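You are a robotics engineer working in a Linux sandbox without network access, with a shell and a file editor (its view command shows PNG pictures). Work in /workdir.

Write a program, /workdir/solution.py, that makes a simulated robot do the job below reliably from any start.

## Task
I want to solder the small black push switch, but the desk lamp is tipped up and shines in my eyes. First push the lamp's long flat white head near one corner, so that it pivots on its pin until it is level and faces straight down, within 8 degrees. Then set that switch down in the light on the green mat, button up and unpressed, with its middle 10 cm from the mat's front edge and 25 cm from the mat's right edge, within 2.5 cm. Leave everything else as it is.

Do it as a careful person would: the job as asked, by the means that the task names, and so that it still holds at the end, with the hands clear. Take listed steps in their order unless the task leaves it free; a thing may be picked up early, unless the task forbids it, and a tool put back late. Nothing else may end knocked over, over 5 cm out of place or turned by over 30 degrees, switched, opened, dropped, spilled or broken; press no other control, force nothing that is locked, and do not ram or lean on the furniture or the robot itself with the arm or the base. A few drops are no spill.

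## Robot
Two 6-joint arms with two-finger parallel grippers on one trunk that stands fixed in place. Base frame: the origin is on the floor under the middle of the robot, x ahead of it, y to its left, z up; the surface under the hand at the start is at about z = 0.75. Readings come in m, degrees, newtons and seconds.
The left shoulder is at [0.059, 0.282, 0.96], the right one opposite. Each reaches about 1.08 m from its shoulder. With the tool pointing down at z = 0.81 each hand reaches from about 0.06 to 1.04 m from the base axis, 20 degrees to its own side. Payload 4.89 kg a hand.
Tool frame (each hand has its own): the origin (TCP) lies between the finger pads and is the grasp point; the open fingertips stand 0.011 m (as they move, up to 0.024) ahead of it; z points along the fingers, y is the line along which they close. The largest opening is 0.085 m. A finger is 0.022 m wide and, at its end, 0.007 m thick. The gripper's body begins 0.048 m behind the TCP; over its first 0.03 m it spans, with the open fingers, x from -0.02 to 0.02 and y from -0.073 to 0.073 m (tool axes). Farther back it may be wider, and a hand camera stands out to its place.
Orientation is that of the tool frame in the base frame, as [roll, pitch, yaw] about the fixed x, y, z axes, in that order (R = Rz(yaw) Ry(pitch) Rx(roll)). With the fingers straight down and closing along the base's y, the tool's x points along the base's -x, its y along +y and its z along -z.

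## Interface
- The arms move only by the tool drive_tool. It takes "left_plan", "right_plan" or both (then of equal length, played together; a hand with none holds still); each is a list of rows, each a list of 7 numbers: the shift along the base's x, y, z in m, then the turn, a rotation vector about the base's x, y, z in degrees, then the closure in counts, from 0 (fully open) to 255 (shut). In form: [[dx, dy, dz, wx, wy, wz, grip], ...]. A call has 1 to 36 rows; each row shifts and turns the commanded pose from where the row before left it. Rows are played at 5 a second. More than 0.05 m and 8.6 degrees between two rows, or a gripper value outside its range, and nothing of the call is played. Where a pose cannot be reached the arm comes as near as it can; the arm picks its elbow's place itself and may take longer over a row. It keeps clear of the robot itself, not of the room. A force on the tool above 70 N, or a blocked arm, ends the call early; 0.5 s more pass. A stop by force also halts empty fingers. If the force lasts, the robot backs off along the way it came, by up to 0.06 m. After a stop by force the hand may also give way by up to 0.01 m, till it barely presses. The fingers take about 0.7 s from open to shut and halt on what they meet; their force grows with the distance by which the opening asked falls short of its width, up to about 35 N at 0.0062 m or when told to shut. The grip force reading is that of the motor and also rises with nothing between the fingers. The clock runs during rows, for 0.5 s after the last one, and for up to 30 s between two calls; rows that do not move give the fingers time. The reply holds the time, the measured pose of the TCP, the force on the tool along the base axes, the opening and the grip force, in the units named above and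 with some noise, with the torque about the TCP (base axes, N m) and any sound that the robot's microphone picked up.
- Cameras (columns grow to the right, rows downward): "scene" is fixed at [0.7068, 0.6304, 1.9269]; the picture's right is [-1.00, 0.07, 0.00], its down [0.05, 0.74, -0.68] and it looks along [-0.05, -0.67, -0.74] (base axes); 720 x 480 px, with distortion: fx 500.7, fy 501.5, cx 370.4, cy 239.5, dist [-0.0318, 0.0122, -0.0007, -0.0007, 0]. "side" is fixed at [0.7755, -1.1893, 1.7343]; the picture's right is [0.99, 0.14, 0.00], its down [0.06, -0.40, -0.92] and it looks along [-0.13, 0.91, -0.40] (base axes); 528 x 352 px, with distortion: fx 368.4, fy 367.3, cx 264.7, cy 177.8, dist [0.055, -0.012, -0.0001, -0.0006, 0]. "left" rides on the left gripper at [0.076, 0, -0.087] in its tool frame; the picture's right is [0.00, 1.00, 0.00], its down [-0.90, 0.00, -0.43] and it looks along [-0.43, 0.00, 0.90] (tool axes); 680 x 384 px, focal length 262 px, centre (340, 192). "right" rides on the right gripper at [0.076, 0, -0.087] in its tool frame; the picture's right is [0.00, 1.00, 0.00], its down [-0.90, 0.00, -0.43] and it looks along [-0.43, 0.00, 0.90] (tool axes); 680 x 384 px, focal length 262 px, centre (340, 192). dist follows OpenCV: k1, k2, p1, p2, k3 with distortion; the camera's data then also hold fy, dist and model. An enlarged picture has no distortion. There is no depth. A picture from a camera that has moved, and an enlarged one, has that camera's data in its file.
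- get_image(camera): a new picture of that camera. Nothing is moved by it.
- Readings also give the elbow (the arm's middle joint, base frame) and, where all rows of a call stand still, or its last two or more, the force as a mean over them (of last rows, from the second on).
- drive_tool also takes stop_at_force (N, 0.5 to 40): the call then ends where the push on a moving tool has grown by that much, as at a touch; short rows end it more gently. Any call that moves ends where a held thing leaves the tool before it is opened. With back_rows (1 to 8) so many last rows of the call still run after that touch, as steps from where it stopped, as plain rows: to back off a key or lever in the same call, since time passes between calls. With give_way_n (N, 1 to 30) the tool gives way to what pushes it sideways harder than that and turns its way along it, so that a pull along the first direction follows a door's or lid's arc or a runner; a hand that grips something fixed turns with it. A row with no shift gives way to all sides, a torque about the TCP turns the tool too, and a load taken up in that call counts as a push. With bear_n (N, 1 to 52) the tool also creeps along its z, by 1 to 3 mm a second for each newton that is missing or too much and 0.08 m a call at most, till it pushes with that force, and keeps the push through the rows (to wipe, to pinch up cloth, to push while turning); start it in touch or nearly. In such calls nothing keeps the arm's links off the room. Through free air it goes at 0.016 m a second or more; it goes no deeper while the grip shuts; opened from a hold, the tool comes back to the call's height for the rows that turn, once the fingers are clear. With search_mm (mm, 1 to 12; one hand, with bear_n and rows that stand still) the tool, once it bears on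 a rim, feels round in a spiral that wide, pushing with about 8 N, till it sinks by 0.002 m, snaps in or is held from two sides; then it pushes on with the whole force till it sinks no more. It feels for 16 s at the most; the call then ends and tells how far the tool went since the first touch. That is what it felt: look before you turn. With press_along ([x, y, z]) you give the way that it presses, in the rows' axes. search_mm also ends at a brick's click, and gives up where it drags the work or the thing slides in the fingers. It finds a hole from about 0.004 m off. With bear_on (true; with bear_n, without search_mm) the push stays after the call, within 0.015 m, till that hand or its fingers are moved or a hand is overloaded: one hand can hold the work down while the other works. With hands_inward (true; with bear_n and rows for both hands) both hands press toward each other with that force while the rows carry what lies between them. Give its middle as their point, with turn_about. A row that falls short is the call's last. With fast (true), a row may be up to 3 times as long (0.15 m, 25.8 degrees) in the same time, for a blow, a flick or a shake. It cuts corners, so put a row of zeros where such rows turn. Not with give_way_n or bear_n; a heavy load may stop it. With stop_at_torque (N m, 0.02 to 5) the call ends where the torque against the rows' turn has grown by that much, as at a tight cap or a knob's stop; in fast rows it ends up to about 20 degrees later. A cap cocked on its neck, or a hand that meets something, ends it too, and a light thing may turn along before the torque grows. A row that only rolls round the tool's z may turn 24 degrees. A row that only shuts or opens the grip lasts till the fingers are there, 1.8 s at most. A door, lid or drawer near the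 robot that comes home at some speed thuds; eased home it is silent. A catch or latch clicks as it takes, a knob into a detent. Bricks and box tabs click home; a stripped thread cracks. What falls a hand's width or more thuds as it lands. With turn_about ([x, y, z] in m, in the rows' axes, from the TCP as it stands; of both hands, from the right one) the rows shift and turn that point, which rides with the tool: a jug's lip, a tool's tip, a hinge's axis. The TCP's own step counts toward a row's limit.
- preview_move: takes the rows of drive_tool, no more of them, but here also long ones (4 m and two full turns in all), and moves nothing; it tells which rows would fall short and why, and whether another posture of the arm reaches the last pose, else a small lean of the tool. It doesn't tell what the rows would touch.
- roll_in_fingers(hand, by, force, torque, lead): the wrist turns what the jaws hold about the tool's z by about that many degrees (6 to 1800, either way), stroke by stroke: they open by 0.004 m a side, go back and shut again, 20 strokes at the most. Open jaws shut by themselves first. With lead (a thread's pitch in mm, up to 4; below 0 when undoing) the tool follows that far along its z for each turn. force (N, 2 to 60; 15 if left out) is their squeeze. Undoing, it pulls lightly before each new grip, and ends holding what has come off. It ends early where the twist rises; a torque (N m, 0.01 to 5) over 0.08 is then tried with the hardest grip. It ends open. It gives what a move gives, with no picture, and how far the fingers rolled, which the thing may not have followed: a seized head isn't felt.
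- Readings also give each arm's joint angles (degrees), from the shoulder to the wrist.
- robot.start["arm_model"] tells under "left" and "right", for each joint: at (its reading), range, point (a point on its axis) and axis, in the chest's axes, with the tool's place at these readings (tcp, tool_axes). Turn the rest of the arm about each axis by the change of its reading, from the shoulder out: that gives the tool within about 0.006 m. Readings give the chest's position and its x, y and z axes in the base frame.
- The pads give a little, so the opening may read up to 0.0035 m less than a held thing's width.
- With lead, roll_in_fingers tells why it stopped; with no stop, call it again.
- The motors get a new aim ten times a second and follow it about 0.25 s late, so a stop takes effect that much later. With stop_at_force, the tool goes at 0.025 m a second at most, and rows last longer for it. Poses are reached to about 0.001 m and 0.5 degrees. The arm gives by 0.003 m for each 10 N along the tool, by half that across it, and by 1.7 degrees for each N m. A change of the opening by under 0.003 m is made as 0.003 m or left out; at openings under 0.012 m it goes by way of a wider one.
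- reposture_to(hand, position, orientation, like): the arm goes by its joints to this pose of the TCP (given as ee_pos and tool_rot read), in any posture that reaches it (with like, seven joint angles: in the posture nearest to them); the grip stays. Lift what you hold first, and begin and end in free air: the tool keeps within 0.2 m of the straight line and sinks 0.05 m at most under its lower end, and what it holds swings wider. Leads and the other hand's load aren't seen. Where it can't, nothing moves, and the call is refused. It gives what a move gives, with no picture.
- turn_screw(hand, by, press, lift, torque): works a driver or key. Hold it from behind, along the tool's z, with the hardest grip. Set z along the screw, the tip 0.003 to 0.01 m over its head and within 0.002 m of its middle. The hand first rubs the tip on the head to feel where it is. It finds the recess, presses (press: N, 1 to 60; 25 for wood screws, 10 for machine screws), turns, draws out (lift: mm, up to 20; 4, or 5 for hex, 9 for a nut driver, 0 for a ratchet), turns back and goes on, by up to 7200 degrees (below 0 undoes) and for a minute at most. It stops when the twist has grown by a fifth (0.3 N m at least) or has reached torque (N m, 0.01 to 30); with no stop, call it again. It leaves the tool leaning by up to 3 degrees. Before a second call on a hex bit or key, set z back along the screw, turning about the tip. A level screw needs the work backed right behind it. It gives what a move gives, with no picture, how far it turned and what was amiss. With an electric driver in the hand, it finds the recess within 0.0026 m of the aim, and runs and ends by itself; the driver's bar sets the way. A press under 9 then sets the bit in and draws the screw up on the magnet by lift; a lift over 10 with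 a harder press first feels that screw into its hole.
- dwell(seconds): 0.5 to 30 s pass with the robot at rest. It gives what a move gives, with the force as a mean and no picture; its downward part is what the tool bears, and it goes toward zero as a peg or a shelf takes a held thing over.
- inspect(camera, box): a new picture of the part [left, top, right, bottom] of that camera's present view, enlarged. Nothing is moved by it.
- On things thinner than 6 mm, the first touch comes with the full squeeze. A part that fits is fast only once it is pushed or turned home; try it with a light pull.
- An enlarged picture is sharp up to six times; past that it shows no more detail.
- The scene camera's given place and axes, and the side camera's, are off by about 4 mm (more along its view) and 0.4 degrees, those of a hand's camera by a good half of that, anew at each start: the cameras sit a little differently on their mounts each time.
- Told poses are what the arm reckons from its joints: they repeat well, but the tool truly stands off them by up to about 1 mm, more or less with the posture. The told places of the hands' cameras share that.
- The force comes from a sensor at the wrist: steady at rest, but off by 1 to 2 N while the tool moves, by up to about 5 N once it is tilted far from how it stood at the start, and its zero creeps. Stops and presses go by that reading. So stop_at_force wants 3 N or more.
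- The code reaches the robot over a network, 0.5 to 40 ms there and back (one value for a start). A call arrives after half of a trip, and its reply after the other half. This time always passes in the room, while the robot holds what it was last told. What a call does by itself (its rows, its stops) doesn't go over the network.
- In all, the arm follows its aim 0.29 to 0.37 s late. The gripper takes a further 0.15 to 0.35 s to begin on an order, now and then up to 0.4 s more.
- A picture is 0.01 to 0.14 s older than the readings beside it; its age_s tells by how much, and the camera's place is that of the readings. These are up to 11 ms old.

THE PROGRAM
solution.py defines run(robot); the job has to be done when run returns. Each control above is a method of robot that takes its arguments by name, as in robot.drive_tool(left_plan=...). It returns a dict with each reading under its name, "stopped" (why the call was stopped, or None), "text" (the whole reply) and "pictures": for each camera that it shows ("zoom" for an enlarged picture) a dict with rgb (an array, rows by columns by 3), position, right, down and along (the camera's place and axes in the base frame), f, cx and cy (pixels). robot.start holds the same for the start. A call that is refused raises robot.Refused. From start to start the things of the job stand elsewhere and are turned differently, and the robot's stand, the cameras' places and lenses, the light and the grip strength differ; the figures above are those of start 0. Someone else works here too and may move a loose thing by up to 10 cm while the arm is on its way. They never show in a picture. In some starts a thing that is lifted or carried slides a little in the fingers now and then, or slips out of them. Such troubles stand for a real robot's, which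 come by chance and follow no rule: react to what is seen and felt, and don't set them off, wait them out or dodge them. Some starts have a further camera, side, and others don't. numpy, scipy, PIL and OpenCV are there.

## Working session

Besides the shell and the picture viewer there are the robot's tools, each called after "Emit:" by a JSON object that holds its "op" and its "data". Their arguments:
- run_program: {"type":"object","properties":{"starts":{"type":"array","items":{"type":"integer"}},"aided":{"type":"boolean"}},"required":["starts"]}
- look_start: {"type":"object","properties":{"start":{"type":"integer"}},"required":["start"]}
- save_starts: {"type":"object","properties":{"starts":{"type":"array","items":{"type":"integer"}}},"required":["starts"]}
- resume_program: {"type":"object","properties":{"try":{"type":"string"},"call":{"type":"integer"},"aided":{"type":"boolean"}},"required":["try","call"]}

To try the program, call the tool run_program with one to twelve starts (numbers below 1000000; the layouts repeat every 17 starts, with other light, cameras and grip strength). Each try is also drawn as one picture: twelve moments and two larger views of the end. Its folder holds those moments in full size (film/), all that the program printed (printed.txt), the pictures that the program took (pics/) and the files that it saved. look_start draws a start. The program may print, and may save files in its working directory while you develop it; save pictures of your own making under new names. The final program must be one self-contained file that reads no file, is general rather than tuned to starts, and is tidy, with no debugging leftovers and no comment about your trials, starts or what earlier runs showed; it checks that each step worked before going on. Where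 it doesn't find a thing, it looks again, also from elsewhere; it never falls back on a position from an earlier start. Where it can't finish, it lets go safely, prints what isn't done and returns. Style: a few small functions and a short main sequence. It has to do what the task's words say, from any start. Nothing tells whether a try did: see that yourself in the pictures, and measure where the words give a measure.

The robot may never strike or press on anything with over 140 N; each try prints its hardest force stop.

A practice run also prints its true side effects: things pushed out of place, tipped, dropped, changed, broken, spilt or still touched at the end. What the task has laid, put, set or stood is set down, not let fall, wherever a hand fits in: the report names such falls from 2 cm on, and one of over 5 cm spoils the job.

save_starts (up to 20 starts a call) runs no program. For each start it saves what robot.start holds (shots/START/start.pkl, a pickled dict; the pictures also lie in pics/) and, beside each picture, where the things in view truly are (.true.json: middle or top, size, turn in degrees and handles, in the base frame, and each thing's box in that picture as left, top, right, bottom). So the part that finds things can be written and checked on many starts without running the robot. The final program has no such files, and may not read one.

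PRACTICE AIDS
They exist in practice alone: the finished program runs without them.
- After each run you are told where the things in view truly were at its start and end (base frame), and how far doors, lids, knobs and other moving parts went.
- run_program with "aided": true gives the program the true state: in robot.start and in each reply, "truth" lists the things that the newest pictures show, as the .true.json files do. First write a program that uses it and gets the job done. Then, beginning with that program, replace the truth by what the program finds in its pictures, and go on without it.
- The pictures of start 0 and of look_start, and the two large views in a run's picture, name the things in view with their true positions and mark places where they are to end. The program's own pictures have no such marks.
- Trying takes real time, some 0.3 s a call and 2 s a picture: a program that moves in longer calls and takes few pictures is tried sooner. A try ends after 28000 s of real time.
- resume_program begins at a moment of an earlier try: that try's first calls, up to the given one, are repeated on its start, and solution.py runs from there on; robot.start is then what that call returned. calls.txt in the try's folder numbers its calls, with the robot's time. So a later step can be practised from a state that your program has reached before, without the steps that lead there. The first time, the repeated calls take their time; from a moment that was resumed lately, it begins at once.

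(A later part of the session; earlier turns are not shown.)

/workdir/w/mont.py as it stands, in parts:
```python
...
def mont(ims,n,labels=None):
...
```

```bash
cd /workdir && cat w/dev.py && ls runs/037_start520 runs/037_start520/* | head -80
```

```text
"""Level the desk lamp's head with a fingertip, then set the push switch on its spot on the mat."""
from collections import namedtuple
from itertools import product

import cv2
import numpy as np
from scipy import ndimage
from scipy.optimize import least_squares
from scipy.spatial.transform import Rotation

UP = np.array([0.0, 0.0, 1.0])
FROM_FRONT, FROM_RIGHT = 0.10, 0.25

# The hand, in m, degrees and grip counts.
FINGERS_DOWN = Rotation.from_euler("y", 180, degrees=True)
OPEN, AJAR, SHUT = 0, 205, 255
TIP_AHEAD, TIP_HALF_WIDTH = 0.024, 0.011
TIP_OUTLINE = np.array([0.009, 0.0, TIP_AHEAD])
CAMERA_IN_TOOL = np.array([0.076, 0.0, -0.087])
REACH_CENTRE = np.array([0.06, -0.42])
WRIST_RANGE = 172

# Sizes of the things, in m.
DESK_Z, MAT_DEPTH, MAT_WIDTH = 0.753, 0.45, 0.60
HEAD_WIDTH, HEAD_THICK, HEAD_ROUND = 0.070, 0.019, 0.005
BODY_LENGTH, BODY_WIDTH, BODY_HEIGHT, BODY_CHAMFER = 0.018, 0.0125, 0.006, 0.0032
BUTTON_RADIUS, BUTTON_TOP = 0.0028, 0.0123
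TAB_END, TAB_WIDTH, TAB_HEIGHT = 0.0157, 0.005, 0.0023

# How they are handled, in m.
LEVER = 0.024  # from the head's pin to where it is pushed
GRIP_HEIGHT, CARRY_HEIGHT = 0.0078, 0.014
RELEASE_HEIGHT = BUTTON_TOP - GRIP_HEIGHT  # no lower, so that a switch that has slid down is not pressed

# The top view in which the switch is matched: cell size in m, cells across, least scores.
CELL, FIELD = 0.0003, 231
MATCH_UPRIGHT, MATCH_TIPPED = 0.55, 0.48

Mat = namedtuple("Mat", "corner back left depth width")
Head = namedtuple("Head", "end along back tilt")
Switch = namedtuple("Switch", "place yaw tipped")


class Unfinished(Exception):
    """A step could not be done."""


# ---------------------------------------------------------------- the hand and its camera

def unit(v):
    return v / np.linalg.norm(v, axis=-1, keepdims=True)


def turn(axis, degrees):
    return Rotation.from_rotvec(np.multiply(axis, degrees), degrees=True)


def heading(v):
    return np.degrees(np.arctan2(v[1], v[0]))


def tool(yaw=0.0, pitch=0.0):
    """Fingers down, raised by pitch toward the direction yaw."""
    return turn(UP, yaw) * turn([0, -1, 0], pitch) * FINGERS_DOWN


class Hand:
    """One arm, with the pose that it was last told."""

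    def __init__(self, robot, side):
        self.robot, self.side, self.reply, self.grip = robot, side, robot.start, OPEN
        self.home = self.read("ee_pos")
        self.camera_error = np.zeros(3)
        self.take_measured_pose()

    def read(self, name):
        return np.array(self.reply[f"{self.side}_{name}"])

    def take_measured_pose(self):
        self.pos = self.read("ee_pos")
        self.rot = Rotation.from_euler("xyz", self.read("tool_rot"), degrees=True)

    def move(self, *points, rot=None, step=0.04, **options):
        """Go through the points; False if the arm was stopped or fell short."""
        rows = []
        for point in points:
            shift = point - self.pos
            spin = np.zeros(3) if rot is None else (rot * self.rot.inv()).as_rotvec(degrees=True)
            n = int(np.ceil(max(np.linalg.norm(shift) / step, np.linalg.norm(spin) / 7.5, 1)))
            rows += [[*(shift / n).tolist(), *(spin / n).tolist(), self.grip]] * n
            self.pos, self.rot = np.array(point), self.rot if rot is None else rot
        for i in range(0, len(rows), 36):
            self.reply = self.robot.drive_tool(**{f"{self.side}_plan": rows[i:i + 36]}, **options)
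            if self.reply["stopped"]:
                break
        arrived = not self.reply["stopped"] and np.linalg.norm(self.read("ee_pos") - self.pos) < 0.008
        if not arrived:
            self.take_measured_pose()
        return arrived

    def go(self, *points, **how):
        if not self.move(*points, **how):
            raise Unfinished(f"the {self.side} hand did not get to {np.round(points[-1], 3)}")

    def set_grip(self, grip):
        self.grip = grip
        self.move(self.pos)

    def trued(self, pic):
        return {**pic, "position": pic["position"] - self.rot.apply(self.camera_error)}

    def picture(self):
        return self.trued(self.robot.get_image(camera=self.side)["pictures"][self.side])

    def look_from(self, eye, rot):
        self.go(eye - rot.apply(CAMERA_IN_TOOL), rot=rot)
        return self.picture()

    def enlarge(self, pic, point, size):
        """An enlarged picture of what lies within size of the point in pic, the present view."""
        half = max(32, size * pic["f"] / ((point - pic["position"]) @ pic["along"]))
        limit = np.array(pic["rgb"].shape[1::-1])
        middle = np.clip(project(pic, point), half, limit - half)
        box = [int(v) for v in (*(middle - half), *(middle + half))]
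        return self.trued(self.robot.inspect(camera=self.side, box=box)["pictures"]["zoom"])


def rays(pic, pixels):
    u, v = (np.reshape(pixels, (-1, 2)) + 0.5 - [pic["cx"], pic["cy"]]).T / pic["f"]
    return unit(pic["along"] + np.outer(u, pic["right"]) + np.outer(v, pic["down"]))


def project(pic, points):
    d = points - pic["position"]
    flat = np.stack([d @ pic["right"], d @ pic["down"]], -1) / np.maximum(d @ pic["along"], 1e-3)[..., None]
    return flat * pic["f"] + [pic["cx"] - 0.5, pic["cy"] - 0.5]


def on_plane(pic, pixels, z):
    d = rays(pic, pixels)
    return pic["position"] + d * (z - pic["position"][2]) / d[:, 2:]


def top_view(pic, corner, across, down, shape):
    """The picture resampled on a level grid, and which of its cells the picture shows."""
    rows, cols = np.indices(shape)[..., None]
    pixels = project(pic, corner + cols * across + rows * down).astype(np.float32)
    seen = ((pixels > 0) & (pixels < np.subtract(pic["rgb"].shape[1::-1], 1))).all(-1)
    return cv2.remap(pic["rgb"], pixels, None, cv2.INTER_LINEAR).astype(np.float32), seen


# ---------------------------------------------------------------- the mat

def is_green(rgb):
    r, g, b = np.moveaxis(rgb.astype(np.float32), -1, 0)
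    return (g > 1.45 * r + 8) & (g > 0.95 * b)


def fit_mat(pics):
    """The rectangle round the largest green patch of each picture, or None."""
    outline = []
    for pic in pics:
        green = cv2.morphologyEx(np.uint8(is_green(pic["rgb"])), cv2.MORPH_CLOSE, np.ones((5, 5)))
        green = cv2.morphologyEx(green, cv2.MORPH_OPEN, np.ones((5, 5)))
        patches = cv2.findContours(green, cv2.RETR_EXTERNAL, cv2.CHAIN_APPROX_NONE)[0]
        patch = max(patches, key=cv2.contourArea, default=None)
        if patch is not None and cv2.contourArea(patch) > 4000:
            outline.append(on_plane(pic, patch, DESK_Z))
    if not outline:
        return None
    outline = np.vstack(outline)
    angle = (cv2.minAreaRect(np.float32(outline[:, :2]))[2] + 45) % 90 - 45
    axes = turn(UP, angle).as_matrix()
    low, high = np.percentile(outline @ axes, [3, 97], axis=0)
    mat = Mat(axes @ low, axes[:, 0], axes[:, 1], *(high - low)[:2])
    return mat if abs(mat.depth - MAT_DEPTH) < 0.03 and abs(mat.width - MAT_WIDTH) < 0.03 else None


def on_mat(mat, from_front, from_right, height=0.0):
    return mat.corner + from_front * mat.back + from_right * mat.left + height * UP


def find_mat(hand):
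    pics = [hand.robot.start["pictures"][side] for side in ("left", "right")]
    for y in (-0.3, -0.1, 0.05):
        if fit_mat(pics):
            break
        pics = pics[-1:] + [hand.look_from(np.array([0.42, y, 1.35]), tool(pitch=15))]
    mat = fit_mat(pics)
    if not mat:
        raise Unfinished("the mat was not found")
    return mat


# ---------------------------------------------------------------- the lamp

def head_blob(rgb, slope):
    """The long, free-standing shape before the smooth blue wall, or None."""
    blue = np.log((rgb[..., 2] + 4) / (rgb[..., 0] + 4))
    thing = (slope > 0.08) | (blue < np.median(blue) - 0.15)
    thing = ndimage.binary_fill_holes(ndimage.binary_closing(thing, np.ones((3, 7))))
    thing = cv2.morphologyEx(np.uint8(thing), cv2.MORPH_OPEN, np.ones((7, 45)))
    _, labels, stats, _ = cv2.connectedComponentsWithStats(thing)
    height, width = thing.shape
    slabs = [(w, i) for i, (x, y, w, h, area) in enumerate(stats)
             if w > max(110, 2.5 * h) and area > 0.6 * w * h and min(x, y, width - x - w, height - y - h) > 8]
    return labels == max(slabs)[1] if slabs else None


def edge_plane(pic, rise, cols, rows, outward):
    """Outward normal of the plane through the camera and the outermost sharp edge near these pixels."""
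    edge = []
    for col, row in zip(cols, rows):
        g = rise[row - outward * np.arange(-3, 7), col]
        k = next((k for k in range(1, 9) if g[k] > max(0.08, g[k + 1]) and g[k] >= g[k - 1]), None)
        if k:
            peak = k + 0.5 * (g[k + 1] - g[k - 1]) / (2 * g[k] - g[k - 1] - g[k + 1])
            edge.append([col, row - outward * (peak - 3)])
    if len(edge) < len(cols) / 2:
        edge = np.c_[cols, rows]
    du, dv, u, v = cv2.fitLine(np.float32(edge), cv2.DIST_L1, 0, 0.01, 0.01).ravel()
    normal = unit(np.cross(*rays(pic, [[u - 50 * du, v - 50 * dv], [u + 50 * du, v + 50 * dv]])))
    return normal * np.sign(normal @ pic["down"]) * outward


def head_outline(pic):
    """The camera's place, the planes that touch the head's long edges and the ray to its free end."""
    rgb = cv2.GaussianBlur(pic["rgb"].astype(np.float32), (0, 0), 0.8)
    rise, run = (np.linalg.norm(g, axis=2) / np.median(rgb) for g in np.gradient(rgb, axis=(0, 1)))
    blob = head_blob(rgb, np.hypot(rise, run))
    if blob is None:
        return None
    span = np.flatnonzero(blob.any(0))
    cols = span[len(span) // 5:-len(span) // 4]
    rise = cv2.blur(rise, (7, 1))
    planes = [edge_plane(pic, rise, cols, blob[:, cols].argmax(0), -1),
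              edge_plane(pic, rise, cols, len(blob) - 1 - blob[::-1, cols].argmax(0), 1)]
    return pic["position"], planes, rays(pic, [span[0] + 2, np.flatnonzero(blob[:, span[0] + 2]).mean()])[0]


def fit_head(outlines):
    """The rounded slab that fits between the outlines' planes (tilt > 0: front edge up), or None."""
    eyes, planes, ends = (np.array(part) for part in zip(*outlines))
    normals = planes.reshape(-1, 3)
    along = np.append(np.linalg.svd(normals[:, :2])[2][-1], 0)
    along *= np.sign(along[1])
    back = np.cross(along, UP)

    def middle(q):
        return q[0] * back + q[1] * UP + (eyes[0] @ along) * along

    def gaps(q):
        faces = turn(along, q[2]).apply([back, UP])
        bulge = np.abs(normals @ faces.T) @ (np.array([HEAD_WIDTH, HEAD_THICK]) / 2 - HEAD_ROUND) + HEAD_ROUND
        return 1000 * (((middle(q) - eyes.repeat(2, 0)) * normals).sum(1) + bulge)

    fits = [least_squares(gaps, [0.8, 1.3, tilt], x_scale=[1e-3, 1e-3, 1]) for tilt in (-30, 0, 30, 50)]
    best = min(fits, key=lambda fit: fit.cost)
    axis_point = middle(best.x)
    reach = np.linalg.norm(np.cross(axis_point - eyes, along), axis=1) / np.linalg.norm(np.cross(ends, along), axis=1)
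    end_at = (eyes + reach[:, None] * ends - axis_point) @ along
    dbg("head", best.x[2].round(1), np.abs(best.fun).max().round(2))
    if np.abs(best.fun).max() > 1.5 or np.ptp(end_at) > 0.012:
        return None
    return Head(axis_point + end_at.mean() * along, along, back, best.x[2])


def find_head(hand, mat):
    """Look at the lamp's head from above and from below, and from other places if that fails."""
    hand.grip = OPEN
    y = on_mat(mat, mat.depth / 2, mat.width / 2)[1]
    for aside, high, low in ((0.0, 1.47, 1.13), (-0.05, 1.44, 1.16), (0.03, 1.45, 1.10), (-0.02, 1.48, 1.15)):
        outlines = [head_outline(hand.look_from(np.array([0.44, y + aside, high]), tool(pitch=58))),
                    head_outline(hand.look_from(np.array([0.52, y + aside, low]), tool(pitch=110)))]
        head = all(outlines) and fit_head(outlines)
        if head:
            return head
    raise Unfinished("the lamp's head was not found")


def push_head(hand, head, sink):
    """Press the raised corner at the head's free end down along its arc, to sink (m) below level."""
    rot = tool(heading(head.back) + 20, 68)
    pin = head.end + 0.022 * head.along - 0.002 * UP - rot.apply([TIP_HALF_WIDTH, 0, TIP_AHEAD])
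    spot = -np.sign(head.tilt) * LEVER * head.back + (HEAD_THICK / 2 + 0.002) * UP
    arc = [pin + turn(head.along, tilt).apply(spot) for tilt in np.linspace(head.tilt, 0, 5)]
    above = arc[0] + 0.025 * UP
    clear = pin - 0.11 * head.back + 0.06 * UP
    hand.grip = SHUT
    hand.go(clear, rot=rot)
    hand.go(above, step=0.025)
    hand.move(*(point - sink * UP for point in arc), step=0.002, stop_at_force=25)
    hand.go(hand.pos + 0.035 * UP, step=0.01)
    hand.go(clear)


def level_lamp(hand, mat):
    """Push short of level first; the tilt that is left tells how much deeper the next push has to go."""
    head, sink = find_head(hand, mat), -0.003
    for _ in range(6):
        if abs(head.tilt) < 2.5:
            break
        side = np.sign(head.tilt)
        push_head(hand, head, sink)
        head = find_head(hand, mat)
        sink = min(sink + 0.9 * LEVER * np.radians(side * head.tilt), 0.012)
    if abs(head.tilt) > 6:
        raise Unfinished(f"the lamp's head is still tilted by {head.tilt:.0f} degrees")
    print(f"lamp head level within {abs(head.tilt):.1f} degrees")


# ---------------------------------------------------------------- seeing the switch

def colourless(rgb):
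    """1 on black, grey and white, 0 on the mat, in shade too."""
    r, g, b = np.moveaxis(rgb + 10, -1, 0)
    return np.clip((r / g - 0.6) / 0.2, 0, 1) * (r < 1.3 * g) * (b > 0.65 * np.maximum(r, g))


def brightness(rgb):
    """0 up to the mat's own brightness, 1 on what is much lighter."""
    return np.clip((rgb.mean(-1) / (np.median(rgb[..., 1]) + 1) - 0.8) / 0.4, 0, 1)


def surroundings(pic, place):
    """The top view round a place on the mat, at the height of the switch's tabs."""
    corner = place + [-CELL * (FIELD // 2), -CELL * (FIELD // 2), TAB_HEIGHT]
    return top_view(pic, corner, np.array([CELL, 0, 0]), np.array([0, CELL, 0]), (FIELD, FIELD))[0]


def switch_parts():
    """Corner points of the convex parts: the two tabs, then the body and the button."""
    a, b, c = BODY_LENGTH / 2, BODY_WIDTH / 2, BODY_CHAMFER
    tabs = [[(s * x, t * TAB_WIDTH / 2, TAB_HEIGHT) for x in (a, TAB_END) for t in (1, -1)] for s in (1, -1)]
    body = [(s * x, t * y, z) for s in (1, -1) for t in (1, -1)
            for x, y in ((a, b - c), (a - c, b)) for z in (0, BODY_HEIGHT)]
    button = [(BUTTON_RADIUS * np.cos(t), BUTTON_RADIUS * np.sin(t), z)
              for t in np.arange(12) * np.pi / 6 for z in (BODY_HEIGHT, BUTTON_TOP)]
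    return [np.array(part) for part in (*tabs, body, button)]


def draw_switch(pic, switch, size):
    """How the switch would show in the top view round it: 1 on its tabs, 2 on its black parts."""
    sight = switch.place - pic["position"]
    drawing = np.zeros((size, size), np.uint8)
    for part, label in zip(switch_parts(), (1, 1, 2, 2)):
        if switch.tipped:  # on its long side, the button toward yaw
            part = part[:, [2, 0, 1]] + [-BODY_HEIGHT / 2, 0, BODY_WIDTH / 2]
        points = turn(UP, switch.yaw).apply(part)
        flat = points[:, :2] - np.outer(points[:, 2] - TAB_HEIGHT, sight[:2] / sight[2])
        cv2.fillConvexPoly(drawing, cv2.convexHull(np.int32(16 * (flat / CELL + size // 2))), label, shift=4)
    return drawing


def match_switch(pic, near, tipped=False):
    """The switch within 15 mm of near, where its drawing agrees best with the picture, or None."""
    rgb, size, found = surroundings(pic, near), 131, []
    plain = colourless(rgb)
    if tipped:  # its broad faces then mirror the green mat, darkly
        plain[rgb[..., 1] < 0.32 * np.median(rgb[..., 1])] = 1
    plain = cv2.medianBlur(np.float32(plain), 5)
    shown = np.float32(np.dstack([plain, plain * brightness(rgb)]))
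    for yaw in range(0, 360 if tipped else 180, 4):
        drawing = draw_switch(pic, Switch(near, yaw, tipped), size)
        grown = cv2.dilate(drawing, cv2.getStructuringElement(cv2.MORPH_ELLIPSE, (17, 17)))
        tabs, black, rim = (part / part.sum() for part in (drawing == 1, drawing == 2, (grown > 0) & (drawing == 0)))
        weights = np.float32(np.dstack([0.6 * black + 0.2 * tabs - 0.7 * rim, 0.2 * tabs - 0.5 * black]))
        _, score, _, at = cv2.minMaxLoc(cv2.matchTemplate(shown, weights, cv2.TM_CCORR))
        found.append((score, yaw, at))
    score, yaw, at = max(found)
    place = near + CELL * np.append(np.add(at, size // 2 - FIELD // 2), 0)
    dbg("switch", tipped, place.round(4), yaw, round(score, 2))
    return Switch(place, yaw, tipped) if score > (MATCH_TIPPED if tipped else MATCH_UPRIGHT) else None


def dark_spots(pic, mat):
    """Places on the mat where the picture shows something black of about the switch's size."""
    cell = 0.001
    rgb, seen = top_view(pic, on_mat(mat, 0, 0, TAB_HEIGHT), cell * mat.left, cell * mat.back,
                         (int(mat.depth / cell), int(mat.width / cell)))
    dark = np.ones(seen.shape, np.float32)
    dark[seen] = colourless(rgb[seen]) * (1 - brightness(rgb[seen]))
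    spot = cv2.blur(dark, (11, 11)) - cv2.blur(dark, (35, 35), borderType=cv2.BORDER_REPLICATE)
    peaks = np.argwhere((spot == ndimage.maximum_filter(spot, 25)) & (spot > 0.25) & seen)
    return [on_mat(mat, *(cell * peak)) for peak in sorted(peaks, key=lambda peak: -spot[tuple(peak)])[:4]]


def find_switch(hand, mat):
    """Look the mat over from one place after another, for the switch standing and then for it on its side."""
    hand.grip = OPEN
    views = (0.05, 0.25, 15), (0.0, 0.30, 0), (0.1, 0.15, 20), (0.1, 0.36, 20)
    for tipped, (from_front, from_right, pitch) in product((False, True), views):
        pic = hand.look_from(on_mat(mat, from_front, from_right, 0.28), tool(heading(mat.back), pitch))
        for spot in dark_spots(pic, mat):
            switch = match_switch(hand.enlarge(pic, spot, 0.035), spot, tipped)
            if switch:
                return switch
    raise Unfinished("the switch was not found")


def still_there(pic, switch):
    """True if the switch still hides the mat where it was seen."""
    black = draw_switch(pic, switch, FIELD) == 2
    dbg("there", is_green(surroundings(pic, switch.place))[black].mean().round(2))
    return is_green(surroundings(pic, switch.place))[black].mean() < 0.5


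def way_out(pic, switch):
    """A short level shift that draws the switch away from a white lead that curls up beside or over it."""
    rgb = surroundings(pic, switch.place)
    gap = CELL * ndimage.distance_transform_edt(draw_switch(pic, switch, FIELD) == 0)
    lead = (colourless(rgb) * brightness(rgb) > 0.6) & (gap > 0.0015)
    away = np.exp(-gap[lead] / 0.004) @ unit(FIELD // 2 - np.argwhere(lead)[:, ::-1])
    dbg("away", away.round(1))
    return 0.02 * np.append(away, 0) / max(np.linalg.norm(away), 8)


# ---------------------------------------------------------------- moving the switch

def is_bare(pic, spot):
    """True if nothing wider than the printed lines lies on the mat within 18 mm of the spot."""
    return not ndimage.minimum_filter(~is_green(surroundings(pic, spot)), 15)[55:-55, 55:-55].any()


def true_up_camera(hand, pic):
    """Learn the camera's offset on its mount from where the shut fingertips show before the mat."""
    tip = hand.read("ee_pos") + hand.rot.apply(TIP_OUTLINE)
    zoom = hand.enlarge(pic, tip, 0.018)
    solid = cv2.morphologyEx(np.uint8(~is_green(cv2.blur(zoom["rgb"], (3, 3)))), cv2.MORPH_OPEN, np.ones((21, 21)))
    labels = cv2.connectedComponents(solid)[1]
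    fingers = labels == np.bincount(labels[-1], solid[-1]).argmax()
    top = np.argmax(fingers.sum(1) > 0.006 * zoom["f"] / np.linalg.norm(tip - zoom["position"]))
    ray = rays(zoom, [np.nonzero(fingers[top + 3:top + 13])[1].mean(), top])[0]
    error = zoom["position"] + ray * ((tip - zoom["position"]) @ ray) - tip
    dbg("camera", hand.rot.inv().apply(error).round(4))
    if np.linalg.norm(error) < 0.01:
        hand.camera_error += hand.rot.inv().apply(error)


def feel_mat(hand, mat):
    """The mat with its height as the shut fingertips feel it at a bare spot."""
    hand.grip = SHUT
    for from_front, from_right in ((0.10, 0.25), (0.05, 0.30), (0.16, 0.20), (0.16, 0.12)):
        spot = on_mat(mat, from_front, from_right)
        hand.go(spot + 0.09 * UP, rot=tool())
        pic = hand.picture()
        dbg("bare", is_bare(pic, spot))
        if is_bare(pic, spot):
            true_up_camera(hand, pic)
            hand.go(spot + (TIP_AHEAD + 0.012) * UP, step=0.02)
            hand.move(spot + (TIP_AHEAD - 0.012) * UP, step=0.001, stop_at_force=4)
            touched, height = hand.reply["stopped"], hand.pos[2] - TIP_AHEAD
            dbg("touch", round(height, 4), touched)
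            hand.go(spot + 0.09 * UP)
            if touched:
                return mat._replace(corner=np.append(mat.corner[:2], height))
    raise Unfinished("the mat could not be felt at a bare spot")


def grip_pose(place, aside=np.zeros(3)):
    """The TCP's place and turn for holding the button: the pads set off toward aside; far out the hand leans."""
    out = np.append(place[:2] - REACH_CENTRE, 0)
    lean = np.interp(np.linalg.norm(out), [0.90, 1.02, 1.06], [0, 26, 37])
    toward_edge = np.interp(lean, [0, 5, 25], [0.007 * np.sign(aside @ out), 0.007, 0.0085])
    rot = tool(heading(out), lean)
    return place + GRIP_HEIGHT * UP - rot.apply([toward_edge, 0, TIP_AHEAD]), rot


def holds_button(hand):
    return 0.003 < hand.read("gripper_width") <= 0.008


def grip_button(hand, switch, aside):
    """Pinch the button from the sides, above the body and the leads; True if it is between the fingers."""
    tcp, rot = grip_pose(switch.place, aside)
    hand.set_grip(AJAR)
    hand.go(tcp + 0.009 * UP, rot=rot, step=0.015)
    if not still_there(hand.enlarge(hand.picture(), switch.place, 0.02), switch):
        return False
    hand.move(tcp, step=0.003, stop_at_force=4)
    hand.set_grip(SHUT)
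    for _ in range(3):
        if hand.read("gripper_width") > 0.008:  # caught the body, which a lead may prop up
            dbg("wide", hand.read("gripper_width"))
            hand.set_grip(AJAR)
            hand.go(hand.pos + 0.001 * UP)
            hand.set_grip(SHUT)
    dbg("grip", (hand.read("ee_pos") - tcp).round(4), hand.read("gripper_width"), hand.reply["stopped"])
    return holds_button(hand)


def carry(hand, aside, shift):
    """Draw the switch aside, carry it low by shift and lower it; True if it stayed in the fingers."""
    start = hand.pos
    if hand.move(start + 0.002 * UP, start + aside + CARRY_HEIGHT * UP, step=0.003) and holds_button(hand):
        hand.move(start + shift + CARRY_HEIGHT * UP, step=0.012)
    dbg("carried", hand.pos.round(3), hand.read("gripper_width"), hand.reply["stopped"])
    if holds_button(hand):
        hand.move(np.append(hand.pos[:2], start[2] + RELEASE_HEIGHT), step=0.002, stop_at_force=3)
    dbg("lowered", hand.pos.round(3), hand.read("gripper_width"), hand.reply["stopped"])
    return holds_button(hand)


def let_go(hand):
    hand.set_grip(AJAR)
    hand.go(hand.pos + 0.04 * UP, step=0.015)


def stand_up(hand, switch):
    """Pinch the button of a switch that lies on its side and roll it past its balance, low over the mat."""
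    wrist = hand.read("joint angles")[-1]
    spin = (wrist + heading(hand.rot.apply([1, 0, 0])) - switch.yaw + 180) % 360 - 180
    spin = np.clip(spin, -WRIST_RANGE, WRIST_RANGE)
    halfway, rot, sideways = (hand.rot * turn(UP, a - wrist) for a in (spin / 2, spin, np.copysign(100, spin)))
    rolled = sideways * turn([0, 1, 0], 50)
    grasp = np.array([BODY_HEIGHT / 2 + 0.002 + TIP_HALF_WIDTH, 0, -TIP_AHEAD - 0.003])
    tcp, rolled_tcp = switch.place + rot.apply(grasp), switch.place + rolled.apply(grasp)
    hand.grip = AJAR
    hand.go(tcp + 0.04 * UP, rot=halfway)
    hand.go(tcp + 0.02 * UP, rot=rot)
    hand.move(tcp, step=0.003, stop_at_force=4)
    hand.set_grip(SHUT)
    dbg("stand", (hand.pos - tcp).round(4), hand.read("gripper_width"), hand.reply["stopped"], hand.read("joint angles"))
    lifted = holds_button(hand) and hand.move(tcp + CARRY_HEIGHT * UP, step=0.003)
    if lifted and hand.move(rolled_tcp + CARRY_HEIGHT * UP, rot=rolled):
        hand.move(rolled_tcp + 0.004 * UP, step=0.002, stop_at_force=3)
    dbg("rolled", (hand.pos - rolled_tcp).round(4), hand.read("gripper_width"), hand.reply["stopped"], hand.read("joint angles"))
    let_go(hand)
    hand.go(hand.pos + 0.02 * UP, rot=halfway)


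def move_switch(hand, switch, goal):
    """Look at the switch from close by and take it to the goal; True if it was set down button up."""
    tcp, rot = grip_pose(switch.place)
    hand.go(tcp + 0.045 * UP, rot=rot)
    pic = hand.enlarge(hand.picture(), switch.place, 0.035)
    switch = match_switch(pic, switch.place) or (switch.tipped and match_switch(pic, switch.place, tipped=True))
    if switch and switch.tipped:
        stand_up(hand, switch)
    if not switch or switch.tipped:
        return False
    aside = way_out(pic, switch)
    set_down = grip_button(hand, switch, aside) and carry(hand, aside, goal - switch.place)
    let_go(hand)
    return set_down


def place_switch(hand, seen_mat):
    """Move the switch until it has been set down and is seen on its spot."""
    for _ in range(4):
        mat = feel_mat(hand, seen_mat)
        goal = on_mat(mat, FROM_FRONT, FROM_RIGHT)
        switch = find_switch(hand, mat)
        for _ in range(3):
            set_down = move_switch(hand, switch, goal)
            switch = find_switch(hand, mat)
            off = np.linalg.norm(switch.place - goal)
            if set_down and not switch.tipped and off < 0.012:
                print(f"switch set down {1000 * off:.0f} mm from its spot")
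                return
            print("  again")  # dbg
    raise Unfinished("the switch kept slipping or moving away")


# ---------------------------------------------------------------- the job

def withdraw(hand):
    """Back off along the fingers and toward the robot, then go home with the hand open."""
    hand.move(hand.pos - hand.rot.apply([0, 0, 0.05]))
    hand.grip = OPEN
    hand.move(np.array([hand.home[0], hand.pos[1], max(hand.pos[2], 0.95)]))
    hand.move(hand.home, rot=tool())


def run(robot):
    hand = Hand(robot, "right")
    left_to_do = "the lamp is not level and the switch is not placed"
    try:
        mat = find_mat(hand)
        level_lamp(hand, mat)
        left_to_do = "the switch is not placed"
        place_switch(hand, mat)
    except (Unfinished, robot.Refused) as why:
        print(f"Not done: {left_to_do}: {why}")
    withdraw(hand)


def dbg(*a): open("log.txt", "a").write(" ".join(map(str, a)) + "\n")  # dbg
runs/037_start520/calls.txt
runs/037_start520/film.png
runs/037_start520/printed.txt
runs/037_start520/solution.py

runs/037_start520:
calls.txt
film
film.png
pics
printed.txt
solution.py

runs/037_start520/film:
00_0s.png
01_21s.png
02_46s.png
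03_63s.png
04_79s.png
05_95s.png
06_122s.png
07_145s.png
08_171s.png
09_200s.png
10_252s.png
11_288s.png

runs/037_start520/pics:
000_left.json
000_left.png
000_right.json
000_right.png
000_scene.json
000_scene.png
000_side.json
000_side.png
002_right.json
002_right.png
005_right.json
005_right.png
013_right.json
013_right.png
016_right.json
016_right.png
024_right.json
024_right.png
027_right.json
027_right.png
029_right.json
029_right.png
030_zoom.json
030_zoom.png
037_right.json
037_right.png
038_zoom.json
038_zoom.png
040_right.json
040_right.png
041_zoom.json
041_zoom.png
045_right.json
045_right.png
046_zoom.json
046_zoom.png
056_right.json
056_right.png
057_zoom.json
057_zoom.png
058_zoom.json
058_zoom.png
059_zoom.json
059_zoom.png
060_zoom.json
060_zoom.png
062_right.json
062_right.png
063_zoom.json
063_zoom.png
064_zoom.json
064_zoom.png
```

```bash
cd /workdir && cat runs/037_start520/printed.txt; cut -c1-200 runs/037_start520/calls.txt | head -130; diff solution.py w/final_candidate.py && echo same
```

```text
lamp head level within 1.5 degrees
Not done: the switch is not placed: the switch kept slipping or moving away
1 2.9 s drive_tool
2 2.9 s get_image
3 5.0 s drive_tool
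4 5.1 s get_image
5 7.2 s drive_tool
6 8.7 s drive_tool
7 14.1 s drive_tool
8 15.6 s drive_tool
9 16.9 s drive_tool
10 18.5 s drive_tool
11 18.5 s get_image
12 20.6 s drive_tool
13 20.7 s get_image
14 22.8 s drive_tool
15 24.3 s drive_tool
16 28.4 s drive_tool
17 29.8 s drive_tool
18 31.1 s drive_tool
19 32.5 s drive_tool
20 32.6 s get_image
21 34.7 s drive_tool
22 34.8 s get_image
23 38.5 s drive_tool
24 38.5 s get_image
25 38.6 s inspect
26 39.9 s drive_tool
27 43.6 s drive_tool
28 44.7 s drive_tool
29 46.1 s drive_tool
30 46.2 s get_image
31 46.3 s inspect
32 48.2 s drive_tool
33 48.2 s get_image
34 48.2 s inspect
35 50.4 s drive_tool
36 51.7 s drive_tool
37 51.7 s get_image
38 51.7 s inspect
39 53.2 s drive_tool
40 54.7 s drive_tool
41 57.1 s drive_tool
42 60.0 s drive_tool
43 61.5 s drive_tool
44 62.7 s drive_tool
45 64.4 s drive_tool
46 64.4 s get_image
47 64.5 s inspect
48 64.8 s inspect
49 65.1 s inspect
50 65.4 s inspect
51 66.9 s drive_tool
52 66.9 s get_image
53 67.0 s inspect
54 67.3 s inspect
55 67.6 s inspect
56 67.8 s inspect
57 69.8 s drive_tool
58 69.8 s get_image
59 69.9 s inspect
60 70.1 s inspect
61 70.4 s inspect
62 70.7 s inspect
63 73.7 s drive_tool
64 73.7 s get_image
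65 73.8 s inspect
66 76.8 s drive_tool
67 76.9 s get_image
68 76.9 s inspect
69 78.8 s drive_tool
70 78.9 s get_image
71 79.0 s inspect
72 79.3 s inspect
73 79.6 s inspect
74 79.8 s inspect
75 81.3 s drive_tool
76 81.3 s get_image
77 81.5 s inspect
78 81.8 s inspect
79 82.0 s inspect
80 82.3 s inspect
81 84.3 s drive_tool
82 84.3 s get_image
83 84.4 s inspect
84 84.7 s inspect
85 85.0 s inspect
86 85.3 s inspect
87 87.4 s drive_tool
88 87.4 s get_image
89 87.5 s inspect
90 89.7 s drive_tool
91 89.7 s get_image
92 89.7 s inspect
93 91.6 s drive_tool
94 91.6 s get_image
95 91.7 s inspect
96 92.0 s inspect
97 92.3 s inspect
98 92.5 s inspect
99 94.0 s drive_tool
100 94.1 s get_image
101 94.2 s inspect
102 94.5 s inspect
103 94.8 s inspect
104 95.0 s inspect
105 96.9 s drive_tool
106 96.9 s get_image
107 97.0 s inspect
108 97.3 s inspect
109 97.6 s inspect
110 97.8 s inspect
111 100.8 s drive_tool
112 100.8 s get_image
113 100.9 s inspect
114 103.9 s drive_tool
115 104.0 s get_image
116 104.0 s inspect
117 105.3 s drive_tool
118 109.0 s drive_tool
119 110.0 s drive_tool
120 111.5 s drive_tool
121 111.5 s get_image
122 111.6 s inspect
123 111.9 s inspect
124 112.1 s inspect
125 112.4 s inspect
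126 113.9 s drive_tool
127 114.0 s get_image
128 114.1 s inspect
129 114.3 s inspect
130 114.6 s inspect
same
```

View /workdir/runs/037_start520/film.png

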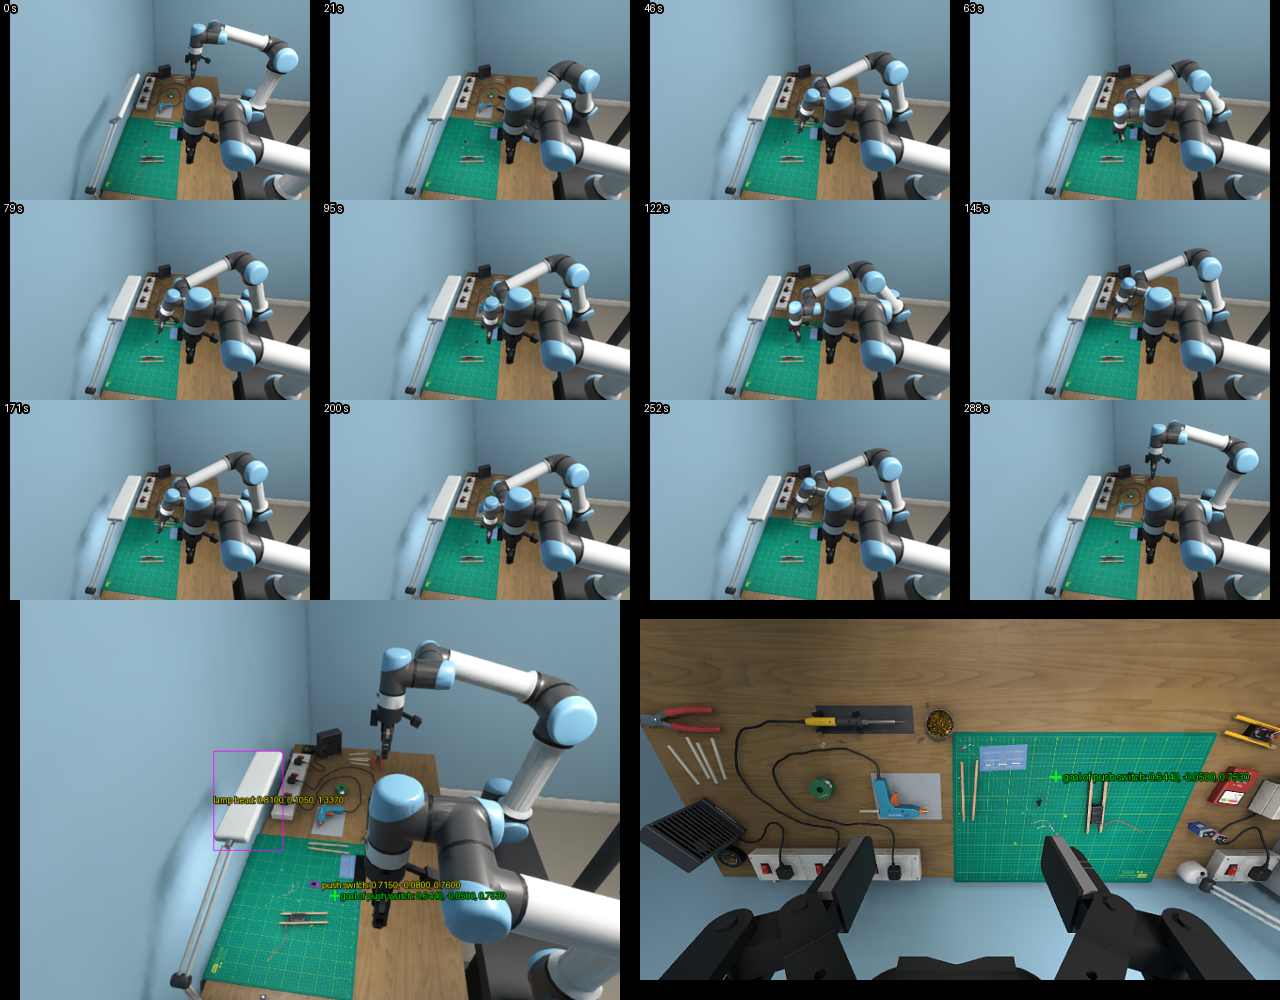

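```bash
cd /workdir && ls runs/037_start520/pics/*zoom.png | wc -l; ls runs/037_start520/pics/*zoom.png | head -50 | xargs -n1 basename | tr '\n' ' '; cat w/mont.py; cat w/zooms.py; cat w/tip2_tail.py; cat w/mk.py
```

```text
213
030_zoom.png 038_zoom.png 041_zoom.png 046_zoom.png 057_zoom.png 058_zoom.png 059_zoom.png 060_zoom.png 063_zoom.png 064_zoom.png 065_zoom.png 066_zoom.png 070_zoom.png 071_zoom.png 072_zoom.png 073_zoom.png 077_zoom.png 080_zoom.png 084_zoom.png 085_zoom.png 086_zoom.png 087_zoom.png 090_zoom.png 091_zoom.png 092_zoom.png 093_zoom.png 097_zoom.png 098_zoom.png 099_zoom.png 100_zoom.png 103_zoom.png 107_zoom.png 110_zoom.png 111_zoom.png 112_zoom.png 113_zoom.png 116_zoom.png 117_zoom.png 118_zoom.png 120_zoom.png 123_zoom.png 124_zoom.png 125_zoom.png 126_zoom.png 130_zoom.png 133_zoom.png 140_zoom.png 141_zoom.png 142_zoom.png 143_zoom.png import cv2,numpy as np,sys
def mont(ims,n,labels=None):
    h=max(i.shape[0] for i in ims);w=max(i.shape[1] for i in ims)
    rows=(len(ims)+n-1)//n
    M=np.zeros((rows*h,n*w,3),np.uint8)
    for k,i in enumerate(ims):
        i=i.copy()
        if labels: cv2.putText(i,str(labels[k]),(4,18),0,0.6,(0,0,255),2)
        M[k//n*h:k//n*h+i.shape[0],k%n*w:k%n*w+i.shape[1]]=i
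    return M
import cv2,glob,sys
sys.path.insert(0,'w')
from mont import mont
ims=[];lab=[]
n=int(sys.argv[1]); w=int(sys.argv[2])
for r in sys.argv[3:]:
    for f in sorted(glob.glob(f'runs/{r}/pics/*zoom.png')):
        i=cv2.imread(f)
        i=i[:,100:580]
        ims.append(cv2.resize(i,(w,w*384//480),interpolation=cv2.INTER_AREA));lab.append(f[-12:-9])
cv2.imwrite('w/m.png',mont(ims,n,lab))

def dbg(*a):
    if a[0] in ("stand", "rolled") or (a[0] == "switch" and a[-1] > 0.45): print(*a)


def run(robot):
    hand = Hand(robot, "right")
    mat = Mat(np.array([0.644, -0.25, 0.753]), np.array([1., 0, 0]), np.array([0, 1., 0]), 0.45, 0.6)
    place = np.array([0.8607, -0.021, 0.7528])
    grasp = np.array([-(BODY_HEIGHT / 2 + 0.002 + TIP_HALF_WIDTH), 0, -TIP_AHEAD - 0.003])
    hand.grip = AJAR
    tcp = place + tool(84).apply(grasp)
    hand.go(tcp + 0.03 * UP, rot=tool(84))
    hand.move(tcp, step=0.003, stop_at_force=4)
    hand.set_grip(SHUT)
    hand.move(tcp + 0.014 * UP, step=0.003)
    rot = tool(TARGET, 5)
    hand.move(np.array([0.895, -0.045, 0.7528]) + rot.apply(grasp) + 0.014 * UP, rot=rot, step=0.012)
    print(holds_button(hand))
    hand.move(hand.pos - 0.012 * UP, step=0.003, stop_at_force=3)
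    let_go(hand)
    place_switch(hand, mat)
    withdraw(hand)


TARGET = 15
lines=[l for l in open('/workdir/w/dev.py').read().split('\n') if not l.strip().startswith('dbg(') and not l.rstrip().endswith('# dbg')]
open('/workdir/solution.py','w').write('\n'.join(lines).rstrip()+'\n')
```

```bash
cd /workdir && python3 - <<'E'
import cv2,glob,sys,json
sys.path.insert(0,'w')
from mont import mont
ims=[];lab=[]
for n in [38,41,46,57,63,70,77,80,84,103,107,130,133]:
    f=f'runs/037_start520/pics/{n:03d}_zoom.png'
    i=cv2.imread(f); 
    h,w=i.shape[:2]
    i=i[:,(w-h)//2:(w+h)//2]
    ims.append(cv2.resize(i,(384,384)));lab.append(n)
cv2.imwrite('w/m.png',mont(ims,4,lab))
E
cat runs/037_start520/pics/080_zoom.json
```

```text
{"position": [0.6527, -0.1148, 0.9151], "right": [-0.4563, 0.8898, 0.0022], "down": [0.8049, 0.4117, 0.4274], "along": [0.3794, 0.1967, -0.904], "f": 976.5, "cx": 347.5, "cy": 205.0, "age_s": 0.045}
```

View /workdir/w/m.png

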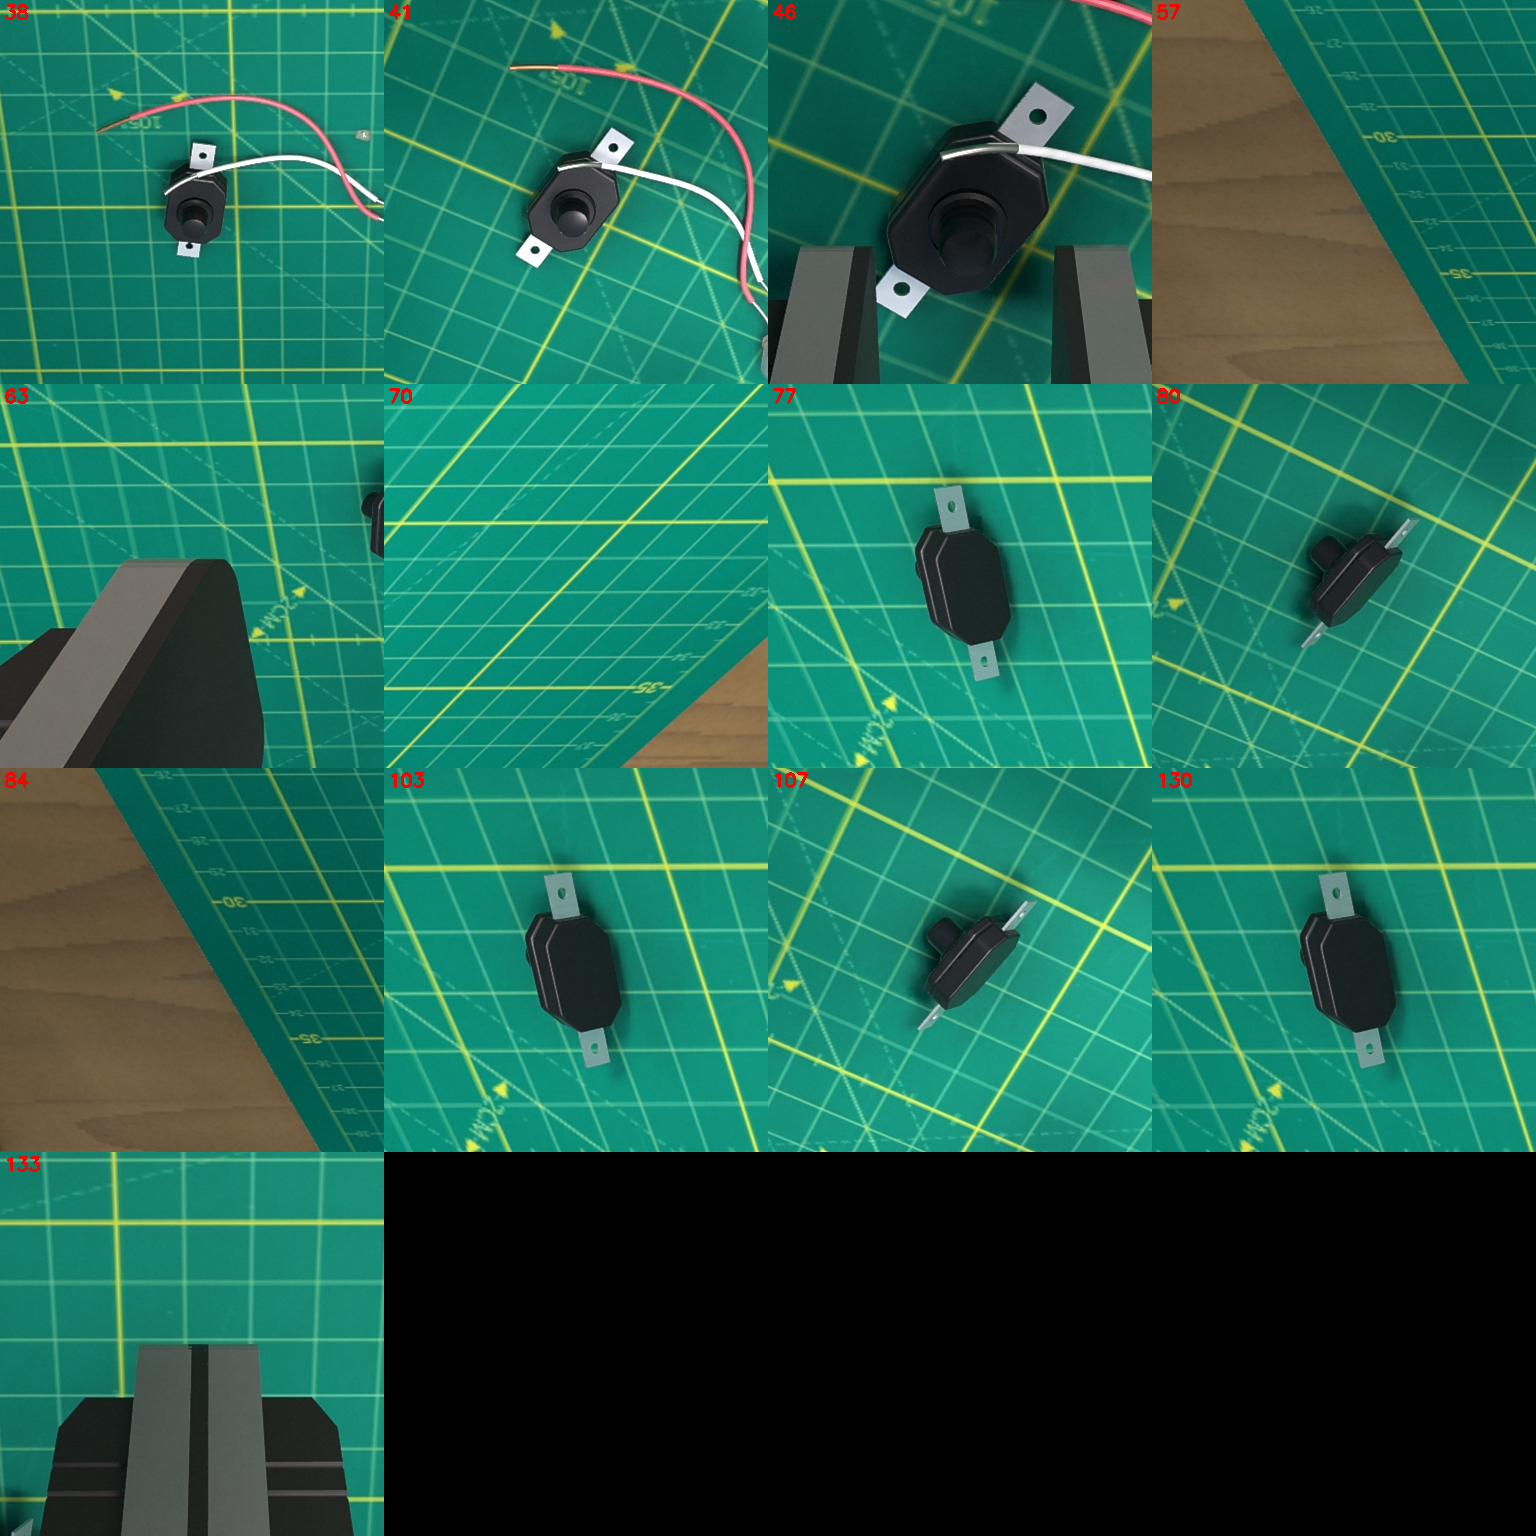

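```bash
cd /workdir && cat w/io_.py; ls runs | wc -l; ls runs/*/pics/*zoom.png | wc -l; nproc; ls runs | tr '\n' ' '
```

```text
import json,cv2,numpy as np
def load(p):
    d=json.load(open(p+'.json'))
    for k in ('position','right','down','along','dist'):
        if k in d: d[k]=np.array(d[k],float)
    d['rgb']=cv2.imread(p+'.png')[:,:,::-1].copy()
    return d
153
1901
2
002_start1 003_start0 004_start0 005_start1 005_start3 005_start7 006_start4 006_start6 006_start9 007_start4 007_start6 007_start9 008_start4 008_start6 008_start9 009_start4 009_start9 010_start17 010_start18 010_start19 010_start20 010_start23 010_start24 010_start25 010_start27 011_start27 012_start19 012_start24 012_start27 012_start44 013_start100 013_start101 013_start102 013_start103 013_start104 013_start105 013_start106 013_start107 013_start108 013_start109 013_start110 013_start111 014_start102 015_start3 015_start7 016_start7 017_start7 018_start7 019_start3 020_start20 020_start24 020_start7 021_start20 021_start24 021_start7 022_start204 022_start205 022_start206 022_start207 022_start210 022_start211 022_start212 022_start213 022_start214 022_start227 022_start228 022_start231 023_start1 023_start7 023_start8 024_start1 024_start3 024_start7 024_start8 025_start306 025_start307 025_start308 025_start309 025_start310 025_start311 025_start312 025_start313 025_start314 025_start315 025_start316 025_start317 026_start313 027_start313 028_start313 029_start313 030_start306 030_start307 030_start309 030_start312 030_start314 030_start317 031_start100 031_start102 031_start109 031_start306 031_start307 031_start309 031_start312 031_start317 032_start24 032_start3 032_start308 032_start310 032_start311 032_start315 032_start316 032_start317 032_start6 032_start7 033_start316 034_start316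 034_start333 034_start340 034_start344 034_start349 034_start350 034_start357 034_start367 034_start384 034_start401 034_start418 034_start435 035_start313 036_start313 037_start510 037_start511 037_start512 037_start513 037_start514 037_start515 037_start516 037_start517 037_start518 037_start519 037_start520 037_start521 038_start522 038_start523 038_start524 038_start525 038_start526 038_start527 038_start528 038_start529 038_start530 038_start531 038_start533 038_start534 
```

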